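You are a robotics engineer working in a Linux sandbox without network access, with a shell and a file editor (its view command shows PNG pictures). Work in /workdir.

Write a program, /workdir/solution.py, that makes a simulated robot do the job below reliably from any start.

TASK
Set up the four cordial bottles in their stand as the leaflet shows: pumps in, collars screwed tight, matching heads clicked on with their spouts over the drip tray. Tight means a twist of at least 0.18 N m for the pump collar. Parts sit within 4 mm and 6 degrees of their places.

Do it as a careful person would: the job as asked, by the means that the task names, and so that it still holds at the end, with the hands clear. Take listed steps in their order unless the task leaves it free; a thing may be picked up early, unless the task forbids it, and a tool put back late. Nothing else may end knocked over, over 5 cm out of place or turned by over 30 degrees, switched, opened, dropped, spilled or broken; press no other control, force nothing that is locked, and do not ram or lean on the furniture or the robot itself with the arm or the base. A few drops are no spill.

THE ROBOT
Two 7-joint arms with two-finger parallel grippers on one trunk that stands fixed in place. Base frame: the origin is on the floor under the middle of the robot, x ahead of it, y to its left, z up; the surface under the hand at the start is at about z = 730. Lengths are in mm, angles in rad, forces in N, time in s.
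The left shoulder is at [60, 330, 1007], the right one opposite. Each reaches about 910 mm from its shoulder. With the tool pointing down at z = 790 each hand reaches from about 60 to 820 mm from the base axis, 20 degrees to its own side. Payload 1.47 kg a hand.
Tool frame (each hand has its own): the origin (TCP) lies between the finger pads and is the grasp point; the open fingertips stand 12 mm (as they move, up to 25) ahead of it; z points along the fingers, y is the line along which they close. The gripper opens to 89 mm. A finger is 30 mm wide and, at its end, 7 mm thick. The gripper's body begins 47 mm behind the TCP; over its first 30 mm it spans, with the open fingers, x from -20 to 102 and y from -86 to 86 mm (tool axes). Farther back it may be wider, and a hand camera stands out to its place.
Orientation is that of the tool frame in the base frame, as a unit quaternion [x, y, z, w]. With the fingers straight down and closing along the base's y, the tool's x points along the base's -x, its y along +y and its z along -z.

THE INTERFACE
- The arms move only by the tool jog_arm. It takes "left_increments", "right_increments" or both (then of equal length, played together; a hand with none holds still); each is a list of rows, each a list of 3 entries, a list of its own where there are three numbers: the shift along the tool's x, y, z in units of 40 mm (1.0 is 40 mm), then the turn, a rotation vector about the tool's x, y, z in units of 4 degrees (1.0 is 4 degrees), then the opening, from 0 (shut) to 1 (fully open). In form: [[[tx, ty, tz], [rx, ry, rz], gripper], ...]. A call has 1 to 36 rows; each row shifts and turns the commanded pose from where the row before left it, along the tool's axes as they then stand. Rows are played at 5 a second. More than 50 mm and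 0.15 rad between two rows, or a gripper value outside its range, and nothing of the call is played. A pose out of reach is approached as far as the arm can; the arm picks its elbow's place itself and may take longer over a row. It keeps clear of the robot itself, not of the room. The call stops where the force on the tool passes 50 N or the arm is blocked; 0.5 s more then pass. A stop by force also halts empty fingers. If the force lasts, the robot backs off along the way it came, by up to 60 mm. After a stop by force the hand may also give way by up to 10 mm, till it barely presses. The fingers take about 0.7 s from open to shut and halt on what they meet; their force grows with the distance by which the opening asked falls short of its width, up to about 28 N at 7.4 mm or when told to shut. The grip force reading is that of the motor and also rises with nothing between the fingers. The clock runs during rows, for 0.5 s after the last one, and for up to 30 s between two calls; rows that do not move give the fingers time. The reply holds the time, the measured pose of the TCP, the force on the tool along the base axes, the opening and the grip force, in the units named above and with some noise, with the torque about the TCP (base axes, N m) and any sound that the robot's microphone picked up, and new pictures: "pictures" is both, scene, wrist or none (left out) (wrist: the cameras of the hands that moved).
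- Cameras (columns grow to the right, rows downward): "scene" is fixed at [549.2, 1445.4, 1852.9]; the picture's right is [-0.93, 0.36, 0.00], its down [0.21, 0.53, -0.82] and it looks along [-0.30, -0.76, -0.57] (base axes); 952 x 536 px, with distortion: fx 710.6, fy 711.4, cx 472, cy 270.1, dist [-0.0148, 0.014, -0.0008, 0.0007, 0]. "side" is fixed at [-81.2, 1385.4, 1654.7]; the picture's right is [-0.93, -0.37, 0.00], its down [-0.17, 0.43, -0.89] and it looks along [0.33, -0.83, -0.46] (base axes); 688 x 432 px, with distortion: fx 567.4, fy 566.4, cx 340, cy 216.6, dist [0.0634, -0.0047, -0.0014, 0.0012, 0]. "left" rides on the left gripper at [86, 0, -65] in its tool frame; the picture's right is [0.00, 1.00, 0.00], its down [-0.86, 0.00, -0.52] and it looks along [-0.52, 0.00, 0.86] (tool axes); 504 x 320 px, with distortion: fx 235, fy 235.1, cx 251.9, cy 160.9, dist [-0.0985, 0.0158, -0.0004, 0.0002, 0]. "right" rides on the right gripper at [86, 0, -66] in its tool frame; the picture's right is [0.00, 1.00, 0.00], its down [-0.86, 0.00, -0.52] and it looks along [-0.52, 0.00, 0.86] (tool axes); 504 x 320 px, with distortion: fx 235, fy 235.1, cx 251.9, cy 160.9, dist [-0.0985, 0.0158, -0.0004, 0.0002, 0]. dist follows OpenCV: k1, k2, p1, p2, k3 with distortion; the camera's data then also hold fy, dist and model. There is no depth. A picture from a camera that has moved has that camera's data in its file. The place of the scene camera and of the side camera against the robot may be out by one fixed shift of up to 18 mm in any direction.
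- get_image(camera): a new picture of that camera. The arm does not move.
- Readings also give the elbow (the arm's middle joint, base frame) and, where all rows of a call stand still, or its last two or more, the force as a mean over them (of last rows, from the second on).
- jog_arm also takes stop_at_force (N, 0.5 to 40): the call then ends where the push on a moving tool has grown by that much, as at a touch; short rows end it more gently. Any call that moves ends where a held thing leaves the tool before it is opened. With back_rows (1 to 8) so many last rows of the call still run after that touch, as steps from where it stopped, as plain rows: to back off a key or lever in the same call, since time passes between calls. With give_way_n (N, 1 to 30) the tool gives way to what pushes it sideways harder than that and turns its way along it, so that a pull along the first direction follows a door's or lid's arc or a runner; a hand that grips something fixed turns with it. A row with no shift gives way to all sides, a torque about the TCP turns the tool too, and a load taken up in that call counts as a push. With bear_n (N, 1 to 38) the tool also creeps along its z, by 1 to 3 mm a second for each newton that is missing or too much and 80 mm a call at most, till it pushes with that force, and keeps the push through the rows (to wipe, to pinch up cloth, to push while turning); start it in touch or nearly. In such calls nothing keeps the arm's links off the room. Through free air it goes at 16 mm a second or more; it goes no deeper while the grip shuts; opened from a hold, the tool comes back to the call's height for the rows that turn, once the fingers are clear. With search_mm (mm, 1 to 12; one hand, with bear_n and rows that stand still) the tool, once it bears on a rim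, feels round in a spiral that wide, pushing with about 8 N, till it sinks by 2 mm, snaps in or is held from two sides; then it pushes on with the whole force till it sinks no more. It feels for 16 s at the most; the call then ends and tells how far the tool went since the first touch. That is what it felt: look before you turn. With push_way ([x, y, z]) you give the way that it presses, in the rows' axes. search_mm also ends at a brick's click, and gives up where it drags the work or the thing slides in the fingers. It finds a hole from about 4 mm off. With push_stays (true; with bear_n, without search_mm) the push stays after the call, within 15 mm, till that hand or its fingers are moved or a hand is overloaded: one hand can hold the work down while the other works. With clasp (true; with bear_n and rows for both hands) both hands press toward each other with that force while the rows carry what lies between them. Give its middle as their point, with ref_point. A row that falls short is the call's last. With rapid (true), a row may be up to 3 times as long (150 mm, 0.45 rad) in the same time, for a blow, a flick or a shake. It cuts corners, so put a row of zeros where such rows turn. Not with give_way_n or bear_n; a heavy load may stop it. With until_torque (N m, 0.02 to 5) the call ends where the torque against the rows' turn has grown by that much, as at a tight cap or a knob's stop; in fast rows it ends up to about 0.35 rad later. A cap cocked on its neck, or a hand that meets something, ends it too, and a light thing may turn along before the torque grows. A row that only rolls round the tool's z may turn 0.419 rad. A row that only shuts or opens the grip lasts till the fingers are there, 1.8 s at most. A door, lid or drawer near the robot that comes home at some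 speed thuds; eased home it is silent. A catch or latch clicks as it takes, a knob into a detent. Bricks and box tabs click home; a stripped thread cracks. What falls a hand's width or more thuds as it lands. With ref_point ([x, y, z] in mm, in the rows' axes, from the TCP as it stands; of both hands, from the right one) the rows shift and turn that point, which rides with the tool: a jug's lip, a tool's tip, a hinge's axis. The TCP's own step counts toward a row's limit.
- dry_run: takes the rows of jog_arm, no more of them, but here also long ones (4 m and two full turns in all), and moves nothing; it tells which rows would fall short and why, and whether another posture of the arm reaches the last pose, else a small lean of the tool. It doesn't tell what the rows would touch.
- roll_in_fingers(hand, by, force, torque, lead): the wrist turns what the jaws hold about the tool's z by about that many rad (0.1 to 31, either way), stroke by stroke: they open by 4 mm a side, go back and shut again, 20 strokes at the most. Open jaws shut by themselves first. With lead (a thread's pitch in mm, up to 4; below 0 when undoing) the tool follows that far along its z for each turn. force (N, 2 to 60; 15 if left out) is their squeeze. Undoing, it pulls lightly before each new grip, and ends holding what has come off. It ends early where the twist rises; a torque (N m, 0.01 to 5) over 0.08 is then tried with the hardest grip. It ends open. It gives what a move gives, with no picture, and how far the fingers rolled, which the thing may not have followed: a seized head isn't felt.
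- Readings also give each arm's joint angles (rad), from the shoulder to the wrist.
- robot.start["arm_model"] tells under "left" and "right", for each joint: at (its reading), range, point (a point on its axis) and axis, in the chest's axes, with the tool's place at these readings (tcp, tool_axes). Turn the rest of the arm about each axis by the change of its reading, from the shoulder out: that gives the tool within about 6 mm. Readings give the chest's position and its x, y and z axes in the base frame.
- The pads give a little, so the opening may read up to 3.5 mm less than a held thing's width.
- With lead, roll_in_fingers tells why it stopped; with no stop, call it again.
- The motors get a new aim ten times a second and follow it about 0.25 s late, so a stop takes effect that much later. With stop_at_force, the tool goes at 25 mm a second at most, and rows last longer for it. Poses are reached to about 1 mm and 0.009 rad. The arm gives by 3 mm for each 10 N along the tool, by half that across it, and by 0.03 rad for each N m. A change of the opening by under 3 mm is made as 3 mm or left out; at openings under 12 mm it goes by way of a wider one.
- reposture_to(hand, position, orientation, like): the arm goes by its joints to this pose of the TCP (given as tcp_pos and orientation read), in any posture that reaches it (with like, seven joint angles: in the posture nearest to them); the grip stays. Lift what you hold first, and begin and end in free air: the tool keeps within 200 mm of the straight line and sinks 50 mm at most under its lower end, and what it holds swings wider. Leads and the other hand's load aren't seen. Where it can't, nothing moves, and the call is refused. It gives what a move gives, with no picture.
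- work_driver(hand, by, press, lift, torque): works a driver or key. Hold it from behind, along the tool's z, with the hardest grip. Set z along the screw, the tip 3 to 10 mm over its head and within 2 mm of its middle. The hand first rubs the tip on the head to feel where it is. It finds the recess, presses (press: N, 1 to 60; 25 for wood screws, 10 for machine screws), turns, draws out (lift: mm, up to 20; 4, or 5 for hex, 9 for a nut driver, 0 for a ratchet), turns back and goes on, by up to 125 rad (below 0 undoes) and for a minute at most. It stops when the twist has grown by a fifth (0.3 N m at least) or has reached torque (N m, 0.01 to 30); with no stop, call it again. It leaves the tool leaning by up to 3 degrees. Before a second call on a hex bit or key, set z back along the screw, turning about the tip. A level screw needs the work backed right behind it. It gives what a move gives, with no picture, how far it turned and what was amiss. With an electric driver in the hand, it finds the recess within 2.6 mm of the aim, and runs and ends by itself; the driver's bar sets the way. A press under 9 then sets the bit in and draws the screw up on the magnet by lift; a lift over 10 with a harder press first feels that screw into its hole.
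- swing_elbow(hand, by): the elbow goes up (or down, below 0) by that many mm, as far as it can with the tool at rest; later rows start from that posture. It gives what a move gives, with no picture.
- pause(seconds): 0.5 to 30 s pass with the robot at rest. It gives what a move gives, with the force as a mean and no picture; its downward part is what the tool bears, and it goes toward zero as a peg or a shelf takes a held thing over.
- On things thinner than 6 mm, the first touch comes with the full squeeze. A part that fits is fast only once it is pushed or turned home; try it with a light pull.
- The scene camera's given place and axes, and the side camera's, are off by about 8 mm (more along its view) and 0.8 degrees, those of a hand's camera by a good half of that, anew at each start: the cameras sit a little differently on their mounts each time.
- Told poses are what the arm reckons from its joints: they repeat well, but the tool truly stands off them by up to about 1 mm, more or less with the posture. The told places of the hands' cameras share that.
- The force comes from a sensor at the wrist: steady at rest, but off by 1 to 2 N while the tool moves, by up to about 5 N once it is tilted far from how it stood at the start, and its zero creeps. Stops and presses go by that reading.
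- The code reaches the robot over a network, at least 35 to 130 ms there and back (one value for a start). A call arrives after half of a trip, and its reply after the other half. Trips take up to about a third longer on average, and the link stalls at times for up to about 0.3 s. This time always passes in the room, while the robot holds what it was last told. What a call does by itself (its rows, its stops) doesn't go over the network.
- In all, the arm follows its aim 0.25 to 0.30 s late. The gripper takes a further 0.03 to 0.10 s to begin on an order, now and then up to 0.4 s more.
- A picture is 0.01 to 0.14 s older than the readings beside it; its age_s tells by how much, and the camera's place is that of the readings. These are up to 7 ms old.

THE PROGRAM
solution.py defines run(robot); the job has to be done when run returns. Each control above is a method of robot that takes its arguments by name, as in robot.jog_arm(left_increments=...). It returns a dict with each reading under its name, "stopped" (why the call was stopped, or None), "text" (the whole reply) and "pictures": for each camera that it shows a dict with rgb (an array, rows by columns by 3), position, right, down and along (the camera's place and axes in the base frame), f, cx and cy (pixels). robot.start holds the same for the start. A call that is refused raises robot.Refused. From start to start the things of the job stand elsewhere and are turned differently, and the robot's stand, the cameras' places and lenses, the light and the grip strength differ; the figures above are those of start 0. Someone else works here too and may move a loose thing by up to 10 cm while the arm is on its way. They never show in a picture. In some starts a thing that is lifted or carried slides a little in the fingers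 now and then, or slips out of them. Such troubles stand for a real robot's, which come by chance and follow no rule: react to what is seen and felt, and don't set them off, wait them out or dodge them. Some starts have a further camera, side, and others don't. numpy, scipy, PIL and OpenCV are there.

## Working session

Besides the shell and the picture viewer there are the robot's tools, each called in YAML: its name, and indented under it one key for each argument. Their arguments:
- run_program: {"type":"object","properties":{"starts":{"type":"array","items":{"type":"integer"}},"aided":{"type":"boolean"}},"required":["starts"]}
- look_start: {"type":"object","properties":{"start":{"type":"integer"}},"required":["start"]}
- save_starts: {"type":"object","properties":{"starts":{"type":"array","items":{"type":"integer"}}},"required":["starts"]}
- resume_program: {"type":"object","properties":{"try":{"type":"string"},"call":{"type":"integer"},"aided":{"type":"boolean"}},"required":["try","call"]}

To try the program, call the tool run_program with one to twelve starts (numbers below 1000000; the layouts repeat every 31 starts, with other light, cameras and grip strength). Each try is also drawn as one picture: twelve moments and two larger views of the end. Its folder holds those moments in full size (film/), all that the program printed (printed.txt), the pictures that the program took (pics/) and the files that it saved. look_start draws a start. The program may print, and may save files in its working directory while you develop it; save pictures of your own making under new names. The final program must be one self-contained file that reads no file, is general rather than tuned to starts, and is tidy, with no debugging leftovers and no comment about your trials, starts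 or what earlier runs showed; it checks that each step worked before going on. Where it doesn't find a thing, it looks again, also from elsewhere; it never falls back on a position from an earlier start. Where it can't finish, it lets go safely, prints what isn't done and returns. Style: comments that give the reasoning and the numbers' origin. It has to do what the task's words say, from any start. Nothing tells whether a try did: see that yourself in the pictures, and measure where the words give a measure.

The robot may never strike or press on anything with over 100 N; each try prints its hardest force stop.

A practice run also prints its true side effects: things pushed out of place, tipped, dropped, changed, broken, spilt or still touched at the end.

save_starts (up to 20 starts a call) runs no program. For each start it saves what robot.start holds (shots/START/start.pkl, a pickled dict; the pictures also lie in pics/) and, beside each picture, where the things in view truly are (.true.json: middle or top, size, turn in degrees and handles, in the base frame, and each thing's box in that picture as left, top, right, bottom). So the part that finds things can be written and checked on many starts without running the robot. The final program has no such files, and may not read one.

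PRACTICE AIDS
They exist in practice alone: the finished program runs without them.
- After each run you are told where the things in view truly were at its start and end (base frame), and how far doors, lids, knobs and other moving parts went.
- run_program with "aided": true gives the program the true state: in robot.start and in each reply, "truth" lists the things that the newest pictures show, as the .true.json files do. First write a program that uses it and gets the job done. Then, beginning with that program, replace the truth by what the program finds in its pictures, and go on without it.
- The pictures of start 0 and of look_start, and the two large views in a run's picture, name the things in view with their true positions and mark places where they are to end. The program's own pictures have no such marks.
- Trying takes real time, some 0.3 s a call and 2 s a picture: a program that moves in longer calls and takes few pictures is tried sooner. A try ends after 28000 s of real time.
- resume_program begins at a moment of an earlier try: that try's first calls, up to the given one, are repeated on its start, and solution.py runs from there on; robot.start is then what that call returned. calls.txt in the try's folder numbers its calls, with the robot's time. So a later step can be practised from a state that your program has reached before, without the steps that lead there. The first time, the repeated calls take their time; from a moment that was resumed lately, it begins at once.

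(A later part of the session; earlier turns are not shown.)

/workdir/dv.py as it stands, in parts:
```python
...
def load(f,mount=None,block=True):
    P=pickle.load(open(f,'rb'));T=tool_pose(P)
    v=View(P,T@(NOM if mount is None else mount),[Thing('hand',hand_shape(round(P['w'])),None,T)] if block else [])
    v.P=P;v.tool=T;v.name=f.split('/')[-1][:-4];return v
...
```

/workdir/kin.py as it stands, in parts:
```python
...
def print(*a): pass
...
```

run_program:
  starts: [359,360,361,362,363,364,365,366,367,368,369,370]
  aided: false

```text
start 359: the program ran to its end; ended at 1256 s after 622 calls; force stops 0; side effects: none; picture: runs/057_start359/film.png
truly, at the start (base frame, mm): bottle stand middle [516.0, 30.0, 758.0], turned -89.0 degrees; cordial bottle middle [326.0, 305.0, 805.0], turned 52.0 degrees; pump middle [585.0, -216.0, 825.0], turned -92.0 degrees; cordial bottle middle [347.0, 398.0, 807.0], turned 169.0 degrees; pump middle [582.0, -278.0, 825.0], turned -92.0 degrees; cordial bottle middle [533.0, 245.0, 807.0], turned 156.0 degrees; pump middle [580.0, -340.0, 825.0], turned -92.0 degrees; cordial bottle middle [491.0, 331.0, 807.0], turned 18.0 degrees; pump middle [578.0, -402.0, 825.0], turned -92.0 degrees; pump collar middle [485.0, -203.0, 745.0], turned -92.0 degrees; pump head middle [344.0, -96.0, 742.0], turned -176.0 degrees; pump collar middle [492.0, -267.0, 745.0], turned -35.0 degrees; pump head middle [319.0, -406.0, 748.0], turned -102.0 degrees; pump collar middle [480.0, -339.0, 745.0], turned -92.0 degrees; pump head middle [388.0, -203.0, 748.0], turned -92.0 degrees; pump collar middle [472.0, -400.0, 745.0], turned -69.0 degrees
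truly, at the end (base frame, mm): bottle stand middle [516.0, 30.0, 758.0], turned -89.0 degrees; cordial bottle middle [541.0, 136.0, 817.0], turned 89.0 degrees; pump middle [543.0, -5.0, 847.0], turned -87.0 degrees; cordial bottle middle [543.0, 66.0, 817.0], turned 90.0 degrees; pump middle [541.0, 135.0, 847.0], turned -37.0 degrees; cordial bottle middle [544.0, -5.0, 817.0], turned 90.0 degrees; pump middle [546.0, -75.0, 847.0], turned -71.0 degrees; cordial bottle middle [546.0, -74.0, 817.0], turned 0.0 degrees; pump middle [543.0, 65.0, 847.0], turned -47.0 degrees; pump collar middle [541.0, 136.0, 883.0], turned -69.0 degrees; pump head middle [518.0, 135.0, 929.0], turned -89.0 degrees; pump collar middle [546.0, -74.0, 883.0], turned -145.0 degrees; pump head middle [520.0, 65.0, 929.0], turned -88.0 degrees; pump collar middle [544.0, -5.0, 883.0], turned -7.0 degrees; pump head middle [520.0, -5.0, 929.0], turned -88.0 degrees; pump collar middle [543.0, 66.0, 883.0], turned 32.0 degrees

start 360: the program ran to its end; ended at 3135 s after 1127 calls; force stops 0; side effects: pb head green on the floor; picture: runs/057_start360/film.png
truly, at the start (base frame, mm): bottle stand middle [469.0, 78.0, 758.0], turned -89.0 degrees; cordial bottle middle [403.0, 504.0, 807.0], turned 85.0 degrees; pump middle [600.0, -137.0, 825.0], turned -90.0 degrees; cordial bottle middle [396.0, 406.0, 807.0], turned -14.0 degrees; pump middle [600.0, -199.0, 825.0], turned -90.0 degrees; cordial bottle middle [359.0, 317.0, 807.0], turned 1.0 degrees; pump middle [600.0, -261.0, 825.0], turned -90.0 degrees; cordial bottle middle [505.0, 397.0, 807.0], turned 88.0 degrees; pump middle [600.0, -323.0, 825.0], turned -90.0 degrees; pump collar middle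 [536.0, -142.0, 745.0], turned -23.0 degrees; pump head middle [366.0, -219.0, 748.0], turned 83.0 degrees; pump collar middle [460.0, -141.0, 745.0], turned 132.0 degrees; pump head middle [329.0, -341.0, 742.0], turned 178.0 degrees; pump collar middle [517.0, -261.0, 745.0], turned 109.0 degrees; pump head middle [380.0, -121.0, 748.0], turned 123.0 degrees; pump collar middle [549.0, -322.0, 745.0], turned 178.0 degrees
truly, at the end (base frame, mm): bottle stand middle [469.0, 77.0, 758.0], turned -89.0 degrees; cordial bottle middle [495.0, 183.0, 817.0], turned -1.0 degrees; pump middle [498.0, -28.0, 847.0], turned -71.0 degrees; cordial bottle middle [496.0, 113.0, 817.0], turned -92.0 degrees; pump middle [496.0, 112.0, 847.0], turned -57.0 degrees; cordial bottle middle [497.0, 43.0, 817.0], turned -91.0 degrees; pump middle [495.0, 183.0, 847.0], turned -51.0 degrees; cordial bottle middle [498.0, -27.0, 817.0], turned 89.0 degrees; pump middle [497.0, 43.0, 847.0], turned -72.0 degrees; pump collar middle [497.0, 43.0, 883.0], turned 90.0 degrees; pump head middle [472.0, 183.0, 929.0], turned -89.0 degrees; pump collar middle [495.0, 183.0, 883.0], turned 143.0 degrees; pump head middle [269.0, -478.0, 12.0], turned -148.0 degrees; pump collar middle [496.0, 113.0, 883.0], turned -3.0 degrees; pump head middle [474.0, 43.0, 929.0], turned -89.0 degrees; pump collar middle [498.0, -27.0, 883.0], turned 172.0 degrees
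Looking round again: the fingers did not close on the green head.
Looking round again: the yellow head is not where it was.
Looking round again: no green head is to be seen.
Looking round again: no green head is to be seen.
Looking round again: no green head is to be seen.
Looking round again: no green head is to be seen.
Looking round again: no green head is to be seen.
Looking round again: no green head is to be seen.
Looking round again: no green head is to be seen.
Looking round again: no green head is to be seen.
Looking round again: no green head is to be seen.
Looking round again: no green head is to be seen.
Looking round again: no green head is to be seen.
Looking round again: no green head is to be seen.
Looking round again: no green head is to be seen.
Looking round again: no green head is to be seen.
Not done at the green bottle: the head is not in place.
Not done at the green bottle: the head is not clicked on.

start 361: the program ran to its end; ended at 1223 s after 611 calls; force stops 0; side effects: none; picture: runs/057_start361/film.png
truly, at the start (base frame, mm): bottle stand middle [502.0, 26.0, 758.0], turned -92.0 degrees; cordial bottle middle [510.0, 343.0, 807.0], turned -167.0 degrees; pump middle [595.0, -211.0, 825.0], turned -88.0 degrees; cordial bottle middle [384.0, 432.0, 807.0], turned -156.0 degrees; pump middle [597.0, -273.0, 825.0], turned -88.0 degrees; cordial bottle middle [512.0, 238.0, 807.0], turned 135.0 degrees; pump middle [599.0, -335.0, 825.0], turned -88.0 degrees; cordial bottle middle [395.0, 312.0, 807.0], turned 76.0 degrees; pump middle [601.0, -397.0, 825.0], turned -88.0 degrees; pump collar middle [499.0, -334.0, 745.0], turned 140.0 degrees; pump head middle [357.0, -120.0, 742.0], turned -115.0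 degrees; pump collar middle [497.0, -273.0, 745.0], turned -88.0 degrees; pump head middle [403.0, -408.0, 748.0], turned -88.0 degrees; pump collar middle [348.0, -349.0, 745.0], turned -40.0 degrees; pump head middle [414.0, -222.0, 748.0], turned 120.0 degrees; pump collar middle [521.0, -395.0, 745.0], turned 12.0 degrees
truly, at the end (base frame, mm): bottle stand middle [502.0, 26.0, 758.0], turned -92.0 degrees; cordial bottle middle [534.0, 130.0, 817.0], turned 86.0 degrees; pump middle [533.0, 129.0, 847.0], turned -54.0 degrees; cordial bottle middle [531.0, 60.0, 817.0], turned 85.0 degrees; pump middle [527.0, -11.0, 847.0], turned -75.0 degrees; cordial bottle middle [528.0, -10.0, 817.0], turned 86.0 degrees; pump middle [524.0, -80.0, 847.0], turned -55.0 degrees; cordial bottle middle [525.0, -80.0, 817.0], turned 86.0 degrees; pump middle [531.0, 59.0, 847.0], turned -36.0 degrees; pump collar middle [531.0, 60.0, 883.0], turned 114.0 degrees; pump head middle [511.0, 130.0, 929.0], turned -92.0 degrees; pump collar middle [534.0, 130.0, 883.0], turned -112.0 degrees; pump head middle [509.0, 60.0, 929.0], turned -92.0 degrees; pump collar middle [525.0, -80.0, 883.0], turned -33.0 degrees; pump head middle [505.0, -10.0, 929.0], turned -93.0 degrees; pump collar middle [528.0, -10.0, 883.0], turned -176.0 degrees

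start 362: the program ran to its end; ended at 1332 s after 673 calls; force stops 0; side effects: none; picture: runs/057_start362/film.png
truly, at the start (base frame, mm): bottle stand middle [641.0, 38.0, 758.0], turned -93.0 degrees; cordial bottle middle [494.0, 126.0, 756.0], turned -106.0 degrees; pump middle [750.0, -187.0, 825.0], turned -90.0 degrees; cordial bottle middle [538.0, 398.0, 807.0], turned 165.0 degrees; pump middle [750.0, -249.0, 825.0], turned -90.0 degrees; cordial bottle middle [583.0, 270.0, 807.0], turned -178.0 degrees; pump middle [750.0, -311.0, 825.0], turned -90.0 degrees; cordial bottle middle [639.0, 359.0, 807.0], turned -151.0 degrees; pump middle [750.0, -373.0, 825.0], turned -90.0 degrees; pump collar middle [653.0, -158.0, 745.0], turned 22.0 degrees; pump head middle [489.0, -225.0, 748.0], turned -99.0 degrees; pump collar middle [674.0, -298.0, 745.0], turned -153.0 degrees; pump head middle [534.0, -394.0, 748.0], turned 44.0 degrees; pump collar middle [477.0, -164.0, 743.0], turned 138.0 degrees; pump head middle [668.0, -230.0, 748.0], turned 65.0 degrees; pump collar middle [629.0, -402.0, 745.0], turned 106.0 degrees
truly, at the end (base frame, mm): bottle stand middle [635.0, 56.0, 758.0], turned -93.0 degrees; cordial bottle middle [668.0, 160.0, 817.0], turned 85.0 degrees; pump middle [668.0, 160.0, 847.0], turned -75.0 degrees; cordial bottle middle [664.0, 90.0, 817.0], turned 86.0 degrees; pump middle [664.0, 90.0, 847.0], turned -63.0 degrees; cordial bottle middle [661.0, 20.0, 817.0], turned 85.0 degrees; pump middle [657.0, -50.0, 847.0], turned -68.0 degrees; cordial bottle middle [657.0, -50.0, 817.0], turned 176.0 degrees; pump middle [661.0, 20.0, 847.0], turned -57.0 degrees; pump collar middle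 [668.0, 160.0, 883.0], turned 45.0 degrees; pump head middle [645.0, 161.0, 929.0], turned -93.0 degrees; pump collar middle [657.0, -50.0, 883.0], turned 3.0 degrees; pump head middle [641.0, 91.0, 929.0], turned -94.0 degrees; pump collar middle [661.0, 20.0, 883.0], turned -81.0 degrees; pump head middle [638.0, 21.0, 929.0], turned -93.0 degrees; pump collar middle [664.0, 90.0, 883.0], turned 96.0 degrees

start 363: the program ran to its end; ended at 1272 s after 628 calls; force stops 0; side effects: none; picture: runs/057_start363/film.png
truly, at the start (base frame, mm): bottle stand middle [567.0, 121.0, 758.0], turned -170.0 degrees; cordial bottle middle [638.0, 406.0, 807.0], turned -117.0 degrees; pump middle [700.0, -137.0, 825.0], turned -90.0 degrees; cordial bottle middle [459.0, 471.0, 807.0], turned 29.0 degrees; pump middle [700.0, -199.0, 825.0], turned -90.0 degrees; cordial bottle middle [554.0, 289.0, 807.0], turned -70.0 degrees; pump middle [700.0, -261.0, 825.0], turned -90.0 degrees; cordial bottle middle [464.0, 343.0, 807.0], turned -107.0 degrees; pump middle [700.0, -323.0, 825.0], turned -90.0 degrees; pump collar middle [652.0, -131.0, 745.0], turned 167.0 degrees; pump head middle [502.0, -197.0, 748.0], turned -90.0 degrees; pump collar middle [585.0, -191.0, 745.0], turned 103.0 degrees; pump head middle [559.0, -396.0, 742.0], turned -60.0 degrees; pump collar middle [600.0, -264.0, 745.0], turned -90.0 degrees; pump head middle [548.0, -120.0, 748.0], turned -152.0 degrees; pump collar middle [433.0, -324.0, 744.0], turned -3.0 degrees
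truly, at the end (base frame, mm): bottle stand middle [567.0, 121.0, 758.0], turned -170.0 degrees; cordial bottle middle [675.0, 112.0, 817.0], turned -81.0 degrees; pump middle [675.0, 113.0, 847.0], turned -70.0 degrees; cordial bottle middle [607.0, 100.0, 817.0], turned 9.0 degrees; pump middle [607.0, 99.0, 847.0], turned -63.0 degrees; cordial bottle middle [538.0, 87.0, 817.0], turned -82.0 degrees; pump middle [538.0, 87.0, 847.0], turned -46.0 degrees; cordial bottle middle [468.0, 75.0, 817.0], turned -82.0 degrees; pump middle [469.0, 75.0, 847.0], turned -39.0 degrees; pump collar middle [468.0, 75.0, 883.0], turned 157.0 degrees; pump head middle [671.0, 135.0, 929.0], turned -170.0 degrees; pump collar middle [675.0, 112.0, 883.0], turned 122.0 degrees; pump head middle [603.0, 122.0, 930.0], turned -170.0 degrees; pump collar middle [607.0, 100.0, 883.0], turned -27.0 degrees; pump head middle [534.0, 110.0, 929.0], turned -169.0 degrees; pump collar middle [538.0, 87.0, 883.0], turned -178.0 degrees

start 364: the program ran to its end; ended at 1350 s after 655 calls; force stops 0; side effects: none; picture: runs/057_start364/film.png
truly, at the start (base frame, mm): bottle stand middle [561.0, 130.0, 758.0], turned -86.0 degrees; cordial bottle middle [597.0, 541.0, 807.0], turned -53.0 degrees; pump middle [650.0, -87.0, 825.0], turned -90.0 degrees; cordial bottle middle [416.0, 543.0, 807.0], turned -75.0 degrees; pump middle [650.0, -149.0, 825.0], turned -90.0 degrees; cordial bottle middle [573.0, 424.0, 807.0], turned -5.0 degrees; pump middle [650.0, -211.0, 825.0], turned -90.0 degrees; cordial bottle middle [519.0, 331.0, 807.0], turned 32.0 degrees; pump middle [650.0, -273.0, 825.0], turned -90.0 degrees; pump collar middle [562.0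, -56.0, 745.0], turned -173.0 degrees; pump head middle [447.0, -110.0, 748.0], turned -82.0 degrees; pump collar middle [587.0, -144.0, 745.0], turned 41.0 degrees; pump head middle [465.0, -304.0, 748.0], turned 51.0 degrees; pump collar middle [550.0, -214.0, 745.0], turned -90.0 degrees; pump head middle [407.0, -26.0, 742.0], turned -100.0 degrees; pump collar middle [557.0, -272.0, 745.0], turned 110.0 degrees
truly, at the end (base frame, mm): bottle stand middle [561.0, 130.0, 758.0], turned -86.0 degrees; cordial bottle middle [580.0, 237.0, 817.0], turned -177.0 degrees; pump middle [586.0, 167.0, 847.0], turned -79.0 degrees; cordial bottle middle [586.0, 167.0, 817.0], turned -177.0 degrees; pump middle [581.0, 237.0, 847.0], turned -25.0 degrees; cordial bottle middle [591.0, 97.0, 817.0], turned -87.0 degrees; pump middle [590.0, 97.0, 847.0], turned -79.0 degrees; cordial bottle middle [596.0, 27.0, 817.0], turned 3.0 degrees; pump middle [596.0, 28.0, 847.0], turned -66.0 degrees; pump collar middle [586.0, 167.0, 883.0], turned 50.0 degrees; pump head middle [558.0, 235.0, 929.0], turned -86.0 degrees; pump collar middle [580.0, 237.0, 883.0], turned 175.0 degrees; pump head middle [563.0, 165.0, 929.0], turned -86.0 degrees; pump collar middle [591.0, 97.0, 883.0], turned -62.0 degrees; pump head middle [568.0, 95.0, 929.0], turned -86.0 degrees; pump collar middle [596.0, 27.0, 883.0], turned -176.0 degrees
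Looking round again: the teal bottle has slipped out of the fingers.

start 365: the program ran to its end; ended at 1325 s after 649 calls; force stops 0; side effects: none; picture: runs/057_start365/film.png
truly, at the start (base frame, mm): bottle stand middle [438.0, 52.0, 758.0], turned -175.0 degrees; cordial bottle middle [367.0, 400.0, 807.0], turned -92.0 degrees; pump middle [550.0, -187.0, 825.0], turned -90.0 degrees; cordial bottle middle [416.0, 286.0, 807.0], turned -40.0 degrees; pump middle [550.0, -249.0, 825.0], turned -90.0 degrees; cordial bottle middle [500.0, 288.0, 807.0], turned -87.0 degrees; pump middle [550.0, -311.0, 825.0], turned -90.0 degrees; cordial bottle middle [305.0, 214.0, 807.0], turned 39.0 degrees; pump middle [550.0, -373.0, 825.0], turned -90.0 degrees; pump collar middle [438.0, -278.0, 745.0], turned 7.0 degrees; pump head middle [366.0, -248.0, 748.0], turned 149.0 degrees; pump collar middle [362.0, -136.0, 744.0], turned 154.0 degrees; pump head middle [296.0, -414.0, 748.0], turned -82.0 degrees; pump collar middle [500.0, -310.0, 745.0], turned -177.0 degrees; pump head middle [286.0, -150.0, 742.0], turned -11.0 degrees; pump collar middle [423.0, -425.0, 744.0], turned -27.0 degrees
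truly, at the end (base frame, mm): bottle stand middle [438.0, 52.0, 758.0], turned -175.0 degrees; cordial bottle middle [545.0, 34.0, 817.0], turned -86.0 degrees; pump middle [406.0, 22.0, 847.0], turned -110.0 degrees; cordial bottle middle [475.0, 28.0, 817.0], turned 3.0 degrees; pump middle [545.0, 34.0, 847.0], turned -47.0 degrees; cordial bottle middle [405.0, 22.0, 817.0], turned -87.0 degrees; pump middle [336.0, 16.0, 847.0], turned -55.0 degrees; cordial bottle middle [335.0, 16.0, 817.0], turned 3.0 degrees; pump middle [475.0, 28.0, 847.0], turned -37.0 degrees; pump collar middle [545.0, 34.0, 883.0], turned -9.0 degrees; pump head middle [543.0, 56.0, 929.0], turned -175.0 degrees; pump collar middle [475.0, 28.0, 883.0], turned 105.0 degrees; pump head middle [473.0, 51.0, 929.0], turned -175.0 degrees; pump collar middle [335.0, 16.0, 883.0], turned 106.0 degrees; pump head middle [404.0, 44.0, 929.0], turned -174.0 degrees; pump collar middle [405.0, 22.0, 883.0], turned 89.0 degrees
Looking round again: the green head is not where it was.

start 366: the program ran to its end; ended at 1284 s after 646 calls; force stops 0; side effects: none; picture: runs/057_start366/film.png
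truly, at the start (base frame, mm): bottle stand middle [589.0, 83.0, 758.0], turned -96.0 degrees; cordial bottle middle [592.0, 409.0, 807.0], turned 145.0 degrees; pump middle [650.0, -137.0, 825.0], turned -90.0 degrees; cordial bottle middle [447.0, 354.0, 807.0], turned -70.0 degrees; pump middle [650.0, -199.0, 825.0], turned -90.0 degrees; cordial bottle middle [587.0, 317.0, 807.0], turned -111.0 degrees; pump middle [650.0, -261.0, 825.0], turned -90.0 degrees; cordial bottle middle [402.0, 268.0, 807.0], turned 114.0 degrees; pump middle [650.0, -323.0, 825.0], turned -90.0 degrees; pump collar middle [380.0, -161.0, 743.0], turned 73.0 degrees; pump head middle [466.0, -197.0, 748.0], turned 170.0 degrees; pump collar middle [461.0, -70.0, 739.0], turned -28.0 degrees; pump head middle [427.0, -361.0, 742.0], turned 147.0 degrees; pump collar middle [604.0, -140.0, 745.0], turned -178.0 degrees; pump head middle [408.0, -240.0, 748.0], turned 168.0 degrees; pump collar middle [587.0, -375.0, 744.0], turned -1.0 degrees
truly, at the end (base frame, mm): bottle stand middle [589.0, 83.0, 758.0], turned -96.0 degrees; cordial bottle middle [627.0, 185.0, 817.0], turned 83.0 degrees; pump middle [627.0, 184.0, 847.0], turned -58.0 degrees; cordial bottle middle [620.0, 115.0, 817.0], turned 172.0 degrees; pump middle [620.0, 116.0, 847.0], turned -32.0 degrees; cordial bottle middle [613.0, 45.0, 817.0], turned 173.0 degrees; pump middle [613.0, 46.0, 847.0], turned -52.0 degrees; cordial bottle middle [606.0, -24.0, 817.0], turned 83.0 degrees; pump middle [606.0, -24.0, 847.0], turned -77.0 degrees; pump collar middle [627.0, 185.0, 883.0], turned -149.0 degrees; pump head middle [605.0, 187.0, 929.0], turned -96.0 degrees; pump collar middle [620.0, 115.0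, 883.0], turned -12.0 degrees; pump head middle [598.0, 118.0, 929.0], turned -96.0 degrees; pump collar middle [606.0, -24.0, 883.0], turned 153.0 degrees; pump head middle [591.0, 48.0, 929.0], turned -96.0 degrees; pump collar middle [613.0, 45.0, 883.0], turned 122.0 degrees

start 367: the program ran to its end; ended at 1281 s after 629 calls; force stops 0; side effects: none; picture: runs/057_start367/film.png
truly, at the start (base frame, mm): bottle stand middle [441.0, 125.0, 758.0], turned -91.0 degrees; cordial bottle middle [441.0, 544.0, 807.0], turned 108.0 degrees; pump middle [550.0, -87.0, 825.0], turned -90.0 degrees; cordial bottle middle [319.0, 526.0, 807.0], turned 49.0 degrees; pump middle [550.0, -149.0, 825.0], turned -90.0 degrees; cordial bottle middle [458.0, 403.0, 807.0], turned 61.0 degrees; pump middle [550.0, -211.0, 825.0], turned -90.0 degrees; cordial bottle middle [303.0, 339.0, 807.0], turned 17.0 degrees; pump middle [550.0, -273.0, 825.0], turned -90.0 degrees; pump collar middle [283.0, -98.0, 744.0], turned -103.0 degrees; pump head middle [352.0, -147.0, 748.0], turned -90.0 degrees; pump collar middle [439.0, -68.0, 745.0], turned 160.0 degrees; pump head middle [275.0, -291.0, 742.0], turned -169.0 degrees; pump collar middle [476.0, -214.0, 745.0], turned 97.0 degrees; pump head middle [289.0, 14.0, 742.0], turned 107.0 degrees; pump collar middle [484.0, -303.0, 745.0], turned -25.0 degrees
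truly, at the end (base frame, mm): bottle stand middle [442.0, 124.0, 758.0], turned -91.0 degrees; cordial bottle middle [471.0, 228.0, 817.0], turned -3.0 degrees; pump middle [471.0, 229.0, 847.0], turned -42.0 degrees; cordial bottle middle [470.0, 159.0, 817.0], turned -93.0 degrees; pump middle [467.0, 18.0, 847.0], turned -76.0 degrees; cordial bottle middle [469.0, 88.0, 817.0], turned -3.0 degrees; pump middle [468.0, 88.0, 847.0], turned -53.0 degrees; cordial bottle middle [468.0, 18.0, 817.0], turned -93.0 degrees; pump middle [470.0, 159.0, 847.0], turned -62.0 degrees; pump collar middle [470.0, 159.0, 883.0], turned 39.0 degrees; pump head middle [448.0, 229.0, 930.0], turned -91.0 degrees; pump collar middle [471.0, 228.0, 883.0], turned -161.0 degrees; pump head middle [447.0, 159.0, 929.0], turned -91.0 degrees; pump collar middle [469.0, 88.0, 883.0], turned -170.0 degrees; pump head middle [446.0, 88.0, 929.0], turned -91.0 degrees; pump collar middle [468.0, 18.0, 883.0], turned 132.0 degrees

start 368: the program ran to its end; ended at 1225 s after 587 calls; force stops 0; side effects: none; picture: runs/057_start368/film.png
truly, at the start (base frame, mm): bottle stand middle [479.0, 34.0, 758.0], turned -90.0 degrees; cordial bottle middle [478.0, 391.0, 807.0], turned -91.0 degrees; pump middle [550.0, -187.0, 825.0], turned -90.0 degrees; cordial bottle middle [396.0, 350.0, 807.0], turned -50.0 degrees; pump middle [550.0, -249.0, 825.0], turned -90.0 degrees; cordial bottle middle [488.0, 255.0, 807.0], turned 141.0 degrees; pump middle [550.0, -311.0, 825.0], turned -90.0 degrees; cordial bottle middle [312.0, 257.0, 807.0], turned -133.0 degrees; pump middle [550.0, -373.0, 825.0], turned -90.0 degrees; pump collar middle [470.0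, -154.0, 745.0], turned -138.0 degrees; pump head middle [287.0, -106.0, 742.0], turned 161.0 degrees; pump collar middle [486.0, -233.0, 745.0], turned 55.0 degrees; pump head middle [323.0, -419.0, 748.0], turned 47.0 degrees; pump collar middle [475.0, -336.0, 745.0], turned -112.0 degrees; pump head middle [315.0, -190.0, 748.0], turned 54.0 degrees; pump collar middle [518.0, -432.0, 743.0], turned -24.0 degrees
truly, at the end (base frame, mm): bottle stand middle [479.0, 34.0, 758.0], turned -90.0 degrees; cordial bottle middle [506.0, 139.0, 817.0], turned 179.0 degrees; pump middle [507.0, -1.0, 847.0], turned -69.0 degrees; cordial bottle middle [507.0, 69.0, 817.0], turned 179.0 degrees; pump middle [507.0, 139.0, 847.0], turned -48.0 degrees; cordial bottle middle [507.0, -1.0, 817.0], turned 88.0 degrees; pump middle [508.0, -71.0, 847.0], turned -74.0 degrees; cordial bottle middle [507.0, -71.0, 817.0], turned 178.0 degrees; pump middle [507.0, 69.0, 847.0], turned -20.0 degrees; pump collar middle [506.0, 139.0, 883.0], turned 142.0 degrees; pump head middle [484.0, 139.0, 929.0], turned -89.0 degrees; pump collar middle [507.0, 69.0, 883.0], turned 168.0 degrees; pump head middle [484.0, 69.0, 929.0], turned -89.0 degrees; pump collar middle [507.0, -1.0, 883.0], turned -134.0 degrees; pump head middle [484.0, -1.0, 929.0], turned -90.0 degrees; pump collar middle [507.0, -71.0, 883.0], turned -91.0 degrees

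start 369: the program ran to its end; ended at 1264 s after 644 calls; force stops 0; side effects: none; picture: runs/057_start369/film.png
truly, at the start (base frame, mm): bottle stand middle [422.0, 5.0, 758.0], turned 17.0 degrees; cordial bottle middle [304.0, 260.0, 807.0], turned -174.0 degrees; pump middle [550.0, -237.0, 825.0], turned -90.0 degrees; cordial bottle middle [420.0, 353.0, 807.0], turned 107.0 degrees; pump middle [550.0, -299.0, 825.0], turned -90.0 degrees; cordial bottle middle [294.0, 344.0, 807.0], turned 78.0 degrees; pump middle [550.0, -361.0, 825.0], turned -90.0 degrees; cordial bottle middle [430.0, 210.0, 807.0], turned -136.0 degrees; pump middle [550.0, -423.0, 825.0], turned -90.0 degrees; pump collar middle [282.0, -280.0, 744.0], turned 82.0 degrees; pump head middle [403.0, -298.0, 748.0], turned -88.0 degrees; pump collar middle [483.0, -310.0, 745.0], turned 58.0 degrees; pump head middle [279.0, -485.0, 742.0], turned 4.0 degrees; pump collar middle [599.0, -373.0, 743.0], turned 163.0 degrees; pump head middle [463.0, -384.0, 748.0], turned -84.0 degrees; pump collar middle [434.0, -459.0, 745.0], turned 23.0 degrees
truly, at the end (base frame, mm): bottle stand middle [422.0, 5.0, 758.0], turned 17.0 degrees; cordial bottle middle [314.0, 0.0, 817.0], turned 106.0 degrees; pump middle [448.0, 42.0, 847.0], turned -67.0 degrees; cordial bottle middle [381.0, 21.0, 817.0], turned 105.0 degrees; pump middle [381.0, 20.0, 847.0], turned -44.0 degrees; cordial bottle middle [447.0, 42.0, 817.0], turned 16.0 degrees; pump middle [313.0, 0.0, 847.0], turned -26.0 degrees; cordial bottle middle [514.0, 62.0, 817.0], turned -165.0 degrees; pump middle [515.0, 62.0, 847.0], turned -46.0 degrees; pump collar middle [447.0, 42.0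, 883.0], turned -178.0 degrees; pump head middle [320.0, -21.0, 929.0], turned 17.0 degrees; pump collar middle [381.0, 21.0, 883.0], turned -141.0 degrees; pump head middle [388.0, -1.0, 929.0], turned 17.0 degrees; pump collar middle [314.0, 0.0, 883.0], turned -156.0 degrees; pump head middle [454.0, 21.0, 929.0], turned 17.0 degrees; pump collar middle [514.0, 62.0, 883.0], turned 94.0 degrees

start 370: the program ran to its end; ended at 1498 s after 744 calls; force stops 0; side effects: none; picture: runs/057_start370/film.png
truly, at the start (base frame, mm): bottle stand middle [645.0, 91.0, 758.0], turned -91.0 degrees; cordial bottle middle [625.0, 335.0, 807.0], turned -47.0 degrees; pump middle [700.0, -137.0, 825.0], turned -90.0 degrees; cordial bottle middle [565.0, 435.0, 807.0], turned 30.0 degrees; pump middle [700.0, -199.0, 825.0], turned -90.0 degrees; cordial bottle middle [450.0, 433.0, 807.0], turned -88.0 degrees; pump middle [700.0, -261.0, 825.0], turned -90.0 degrees; cordial bottle middle [491.0, 309.0, 807.0], turned -25.0 degrees; pump middle [700.0, -323.0, 825.0], turned -90.0 degrees; pump collar middle [488.0, -133.0, 745.0], turned -151.0 degrees; pump head middle [497.0, -48.0, 742.0], turned -145.0 degrees; pump collar middle [749.0, -231.0, 743.0], turned 9.0 degrees; pump head middle [549.0, -362.0, 748.0], turned 74.0 degrees; pump collar middle [637.0, -306.0, 745.0], turned 34.0 degrees; pump head middle [435.0, -91.0, 742.0], turned -4.0 degrees; pump collar middle [637.0, -374.0, 744.0], turned -99.0 degrees
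truly, at the end (base frame, mm): bottle stand middle [628.0, 100.0, 758.0], turned -91.0 degrees; cordial bottle middle [658.0, 205.0, 817.0], turned 177.0 degrees; pump middle [658.0, 205.0, 847.0], turned -52.0 degrees; cordial bottle middle [656.0, 134.0, 817.0], turned -93.0 degrees; pump middle [656.0, 135.0, 847.0], turned -93.0 degrees; cordial bottle middle [654.0, 65.0, 817.0], turned 178.0 degrees; pump middle [655.0, 65.0, 847.0], turned -75.0 degrees; cordial bottle middle [653.0, -6.0, 817.0], turned -3.0 degrees; pump middle [653.0, -5.0, 847.0], turned -88.0 degrees; pump collar middle [658.0, 205.0, 883.0], turned -127.0 degrees; pump head middle [635.0, 206.0, 929.0], turned -91.0 degrees; pump collar middle [653.0, -6.0, 883.0], turned 15.0 degrees; pump head middle [634.0, 135.0, 930.0], turned -91.0 degrees; pump collar middle [656.0, 134.0, 883.0], turned 26.0 degrees; pump head middle [632.0, 66.0, 929.0], turned -91.0 degrees; pump collar middle [654.0, 65.0, 883.0], turned -46.0 degrees
```

```bash
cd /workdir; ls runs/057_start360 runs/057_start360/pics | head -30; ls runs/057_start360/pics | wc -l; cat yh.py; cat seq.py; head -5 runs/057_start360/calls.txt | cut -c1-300
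```

```text
runs/057_start360:
calls.txt
film
film.png
pics
printed.txt
solution.py

runs/057_start360/pics:
000_left.json
000_left.png
000_right.json
000_right.png
000_scene.json
000_scene.png
000_side.json
000_side.png
005_left.json
005_left.png
009_left.json
009_left.png
013_left.json
013_left.png
017_left.json
017_left.png
021_right.json
021_right.png
025_right.json
025_right.png
029_right.json
632
# crops of the heads in the last tour: yh.py RUN start:x,y,yaw ...
import sys,glob,json,cv2,numpy as np
run=sys.argv[1];tiles=[]
for a in sys.argv[2:]:
    s,p=a.split(':');x,y,yaw=map(float,p.split(','));c,sn=np.cos(np.radians(yaw)),np.sin(np.radians(yaw))
    W=lambda P:np.array([(x+c*u-sn*v,y+sn*u+c*v,z) for u,v,z in P])
    pts=W([(u,v,z) for u in(15,125) for v in(-35,45) for z in(870,945)]);mid=pts.mean(0);cand=[]
    fs=sorted(glob.glob(f'runs/{run}_start{s}/pics/*[tf]t.json')+glob.glob(f'runs/{run}_start{s}/pics/*ht.json'),key=lambda f:int(f.split('/')[-1].split('_')[0]))[-12:]
    for f in fs:
        J=json.load(open(f));R=np.array([J['right'],J['down'],J['along']]);L=(pts-J['position'])@R.T
        if L[:,2].min()<50: continue
        px=cv2.projectPoints(L,np.zeros(3),np.zeros(3),np.array([[J['f'],0,J['cx']],[0,J['fy'],J['cy']],[0,0,1]]),np.array(J['dist'],float))[0][:,0]
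        if not(25<px[4:,0].mean()<480 and 15<px[4:,1].mean()<285): continue
        d=mid-J['position'];cand.append((-abs(px[4:,1].mean()-100),f,px))
    row=[]
    for _,f,px in sorted(cand,key=lambda c:-c[0])[:2]:
        im=cv2.imread(f[:-4]+'png');lo,hi=px.min(0),px.max(0);sz=max(hi-lo)*1.1;c0=(lo+hi)/2-sz/2;k=230/sz
        row.append(cv2.warpAffine(im,np.array([[k,0,-k*c0[0]],[0,k,-k*c0[1]]]),(230,230),flags=cv2.INTER_CUBIC))
    row+=[np.zeros((230,230,3),np.uint8)]*(2-len(row));t=np.hstack(row);cv2.putText(t,s,(4,18),0,0.6,(255,255,255),2);tiles.append(t)
tiles+=[tiles[0]*0]*(-len(tiles)%3)
cv2.imwrite('v/a.png',np.vstack([np.hstack(tiles[i:i+3]) for i in range(0,len(tiles),3)]))
# seq.py cols scale run:i,i,i ...  (indices into the pictures, negative from the end)
import sys,glob,cv2,numpy as np
cols,k=int(sys.argv[1]),float(sys.argv[2]);T=[]
for a in sys.argv[3:]:
    r,ix=a.split(':');fs=sorted(glob.glob(f'runs/{r}/pics/*t.png'),key=lambda f:int(f.split('/')[-1].split('_')[0]))
    for i in eval('np.r_[%s]'%ix.replace('..',':')):
        im=cv2.resize(cv2.imread(fs[i]),None,fx=k,fy=k,interpolation=cv2.INTER_AREA if k<1 else cv2.INTER_CUBIC);cv2.putText(im,f'{r[9:]} {i} '+fs[i].split('/')[-1][:-4],(4,14),0,0.45,(255,255,255),1);T.append(im)
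T+=[T[0]*0]*(-len(T)%cols);cv2.imwrite('v/a.png',np.vstack([np.hstack(T[i:i+cols]) for i in range(0,len(T),cols)]))
1 6.6 s reposture_to
2 7.8 s reposture_to
3 9.2 s jog_arm
4 10.0 s jog_arm
5 15.8 s reposture_to
```

View /workdir/runs/057_start360/film.png

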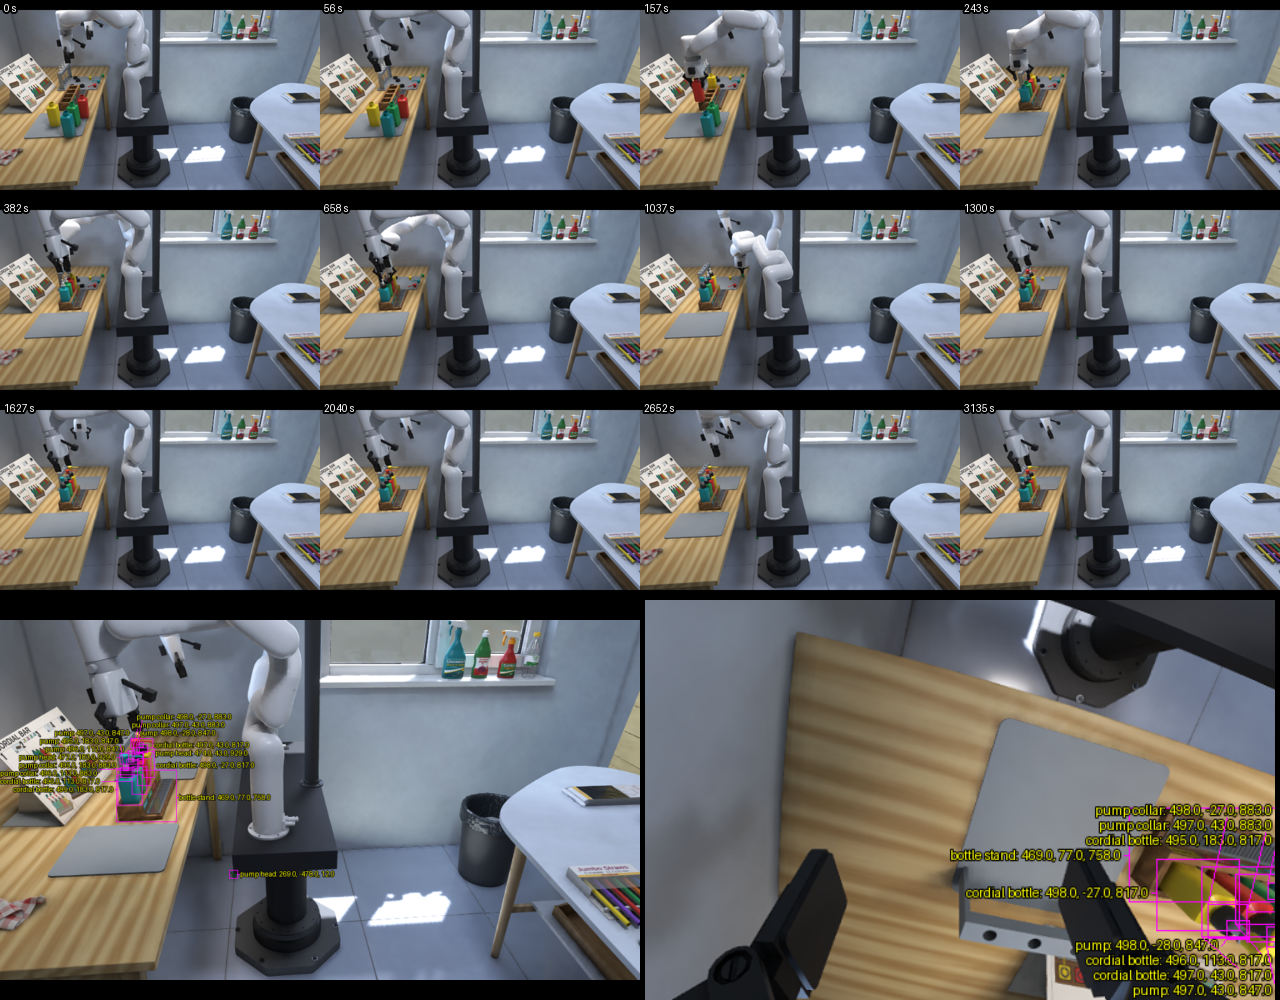

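```bash
cd /workdir && awk '$2>990 && $2<1120' runs/057_start360/calls.txt | tr '\n' ';' | cut -c1-3000; echo; python3 - <<'E'
import glob,json
fs=sorted(glob.glob('runs/057_start360/pics/*t.json'),key=lambda f:int(f.split('/')[-1].split('_')[0]))
for i,f in enumerate(fs):
    n=int(f.split('/')[-1].split('_')[0])
    if 490<n<600:
        J=json.load(open(f));print(i,f.split('/')[-1],[round(x) for x in J['position']],[round(x,2) for x in J['along']])
E
```

```text
429 990.3 s jog_arm;430 991.3 s reposture_to;431 992.7 s jog_arm;432 993.5 s reposture_to;433 994.3 s jog_arm;434 997.2 s jog_arm;435 998.0 s reposture_to;436 999.0 s jog_arm;437 999.9 s jog_arm;438 1003.0 s jog_arm;439 1004.4 s jog_arm;440 1005.2 s jog_arm;441 1006.8 s jog_arm;442 1007.6 s jog_arm;443 1008.4 s jog_arm;444 1009.2 s jog_arm;445 1010.0 s jog_arm;446 1010.8 s jog_arm;447 1011.6 s jog_arm;448 1012.4 s jog_arm;449 1013.2 s jog_arm;450 1014.0 s jog_arm;451 1014.8 s jog_arm;452 1015.6 s jog_arm;453 1016.5 s jog_arm;454 1017.9 s jog_arm;455 1019.1 s jog_arm;456 1019.9 s jog_arm;457 1022.5 s jog_arm;458 1026.2 s reposture_to;459 1028.2 s reposture_to;460 1029.8 s jog_arm;461 1032.2 s jog_arm;462 1033.0 s jog_arm;463 1035.2 s jog_arm;464 1036.4 s jog_arm;465 1037.2 s jog_arm;466 1038.4 s jog_arm;467 1039.8 s jog_arm;468 1041.3 s reposture_to;469 1044.5 s reposture_to;470 1045.7 s jog_arm;471 1046.5 s jog_arm;472 1052.3 s reposture_to;473 1053.6 s jog_arm;474 1054.4 s jog_arm;475 1058.6 s reposture_to;476 1059.8 s jog_arm;477 1060.7 s jog_arm;478 1065.9 s reposture_to;479 1066.7 s jog_arm;480 1067.5 s jog_arm;481 1072.7 s reposture_to;482 1073.9 s jog_arm;483 1074.7 s jog_arm;484 1078.9 s reposture_to;485 1079.9 s jog_arm;486 1080.7 s jog_arm;487 1083.1 s reposture_to;488 1085.0 s jog_arm;489 1085.8 s jog_arm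;490 1088.2 s reposture_to;491 1089.0 s jog_arm;492 1089.8 s jog_arm;493 1091.2 s reposture_to;494 1092.0 s jog_arm;495 1092.8 s jog_arm;496 1118.0 s reposture_to;497 1118.8 s jog_arm;

102 505_left.json [578, 183, 1056] [-0.51, -0.01, -0.86]
103 509_left.json [327, -429, 933] [0.0, 0.28, -0.96]
104 511_left.json [323, -430, 896] [0.02, 0.28, -0.96]
105 521_left.json [327, 119, 1161] [0.36, -0.0, -0.93]
106 524_left.json [501, 315, 1137] [-0.0, -0.52, -0.86]
107 527_left.json [480, 112, 1147] [0.0, 0.52, -0.86]
108 530_left.json [329, 438, 1171] [0.35, -0.1, -0.93]
109 533_right.json [481, -45, 1126] [-0.0, -0.52, -0.86]
110 536_right.json [480, -268, 1126] [-0.0, 0.52, -0.86]
111 539_right.json [480, -537, 1116] [-0.0, 0.52, -0.86]
112 542_right.json [476, -368, 1130] [0.31, 0.18, -0.93]
113 546_right.json [331, -439, 1153] [0.32, 0.08, -0.94]
114 548_left.json [734, 329, 1121] [-0.36, 0.0, -0.93]
115 550_left.json [594, 329, 1121] [-0.36, 0.0, -0.93]
116 553_right.json [696, -267, 1120] [-0.18, -0.32, -0.93]
117 555_right.json [733, -331, 1121] [-0.36, -0.0, -0.93]
118 561_left.json [287, -180, 903] [0.44, 0.28, -0.86]
119 563_left.json [288, -180, 866] [0.44, 0.28, -0.86]
120 567_left.json [287, -181, 902] [0.43, 0.28, -0.86]
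121 570_left.json [557, 42, 1067] [-0.52, -0.01, -0.86]
122 574_left.json [583, 43, 1044] [-0.52, -0.0, -0.86]
```

```bash
cd /workdir && python3 - <<'E'
import glob,json
fs=sorted(glob.glob('runs/057_start360/pics/*t.json'),key=lambda f:int(f.split('/')[-1].split('_')[0]))
for i,f in enumerate(fs):
    n=int(f.split('/')[-1].split('_')[0])
    if 440<n<512:
        J=json.load(open(f));print(i,f.split('/')[-1],[round(x) for x in J['position']],[round(x,2) for x in J['along']],[round(x,2) for x in J['right']])
E
python3 seq.py 2 1.25 057_start360:103,104,111,113
```

```text
93 442_right.json [504, -28, 1059] [0.25, 0.0, -0.97] [0.01, -1.0, 0.0]
94 448_right.json [572, 16, 1013] [-0.44, -0.27, -0.86] [0.52, -0.86, -0.0]
95 450_right.json [572, 17, 1000] [-0.44, -0.27, -0.86] [0.52, -0.86, -0.0]
96 462_right.json [579, -59, 1009] [-0.48, 0.18, -0.86] [-0.36, -0.93, 0.01]
97 468_left.json [257, -206, 903] [0.51, -0.07, -0.85] [0.13, 0.99, -0.0]
98 470_left.json [256, -206, 866] [0.51, -0.07, -0.85] [0.13, 0.99, 0.0]
99 474_left.json [257, -208, 902] [0.51, -0.06, -0.86] [0.12, 0.99, -0.0]
100 482_left.json [544, 184, 1038] [-0.51, -0.01, -0.86] [0.01, -1.0, 0.0]
101 486_left.json [580, 182, 1043] [-0.51, -0.01, -0.86] [0.01, -1.0, 0.0]
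102 505_left.json [578, 183, 1056] [-0.51, -0.01, -0.86] [0.01, -1.0, 0.0]
103 509_left.json [327, -429, 933] [0.0, 0.28, -0.96] [-1.0, 0.02, 0.0]
104 511_left.json [323, -430, 896] [0.02, 0.28, -0.96] [-1.0, 0.06, -0.0]
```

View /workdir/v/a.png

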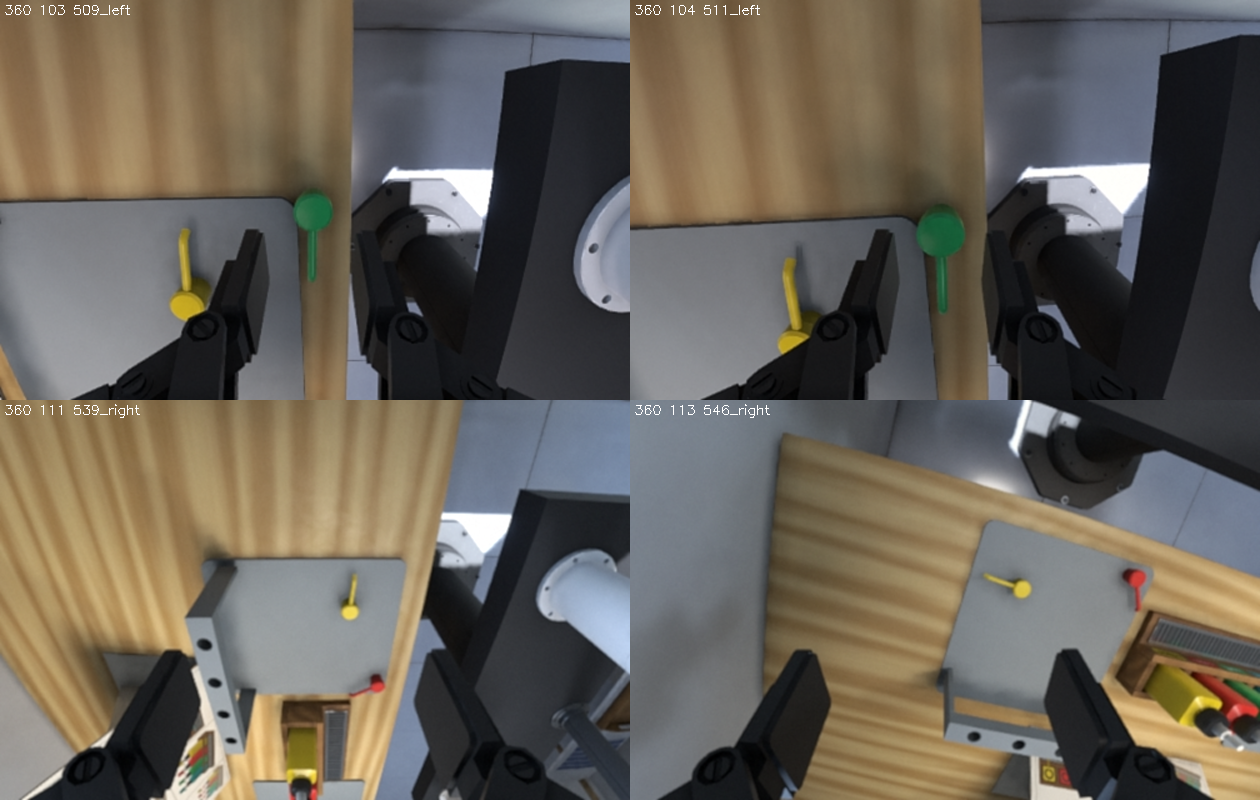

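```bash
cd /workdir && python3 yh.py 057 359:516,30,-89 361:502,26,-92 362:635,56,-93 363:567,121,-170 364:561,130,-86 365:438,52,-175 366:589,83,-96 367:442,124,-91 368:479,34,-90 369:422,5,17 370:628,100,-91
```

```text
(no output)
```

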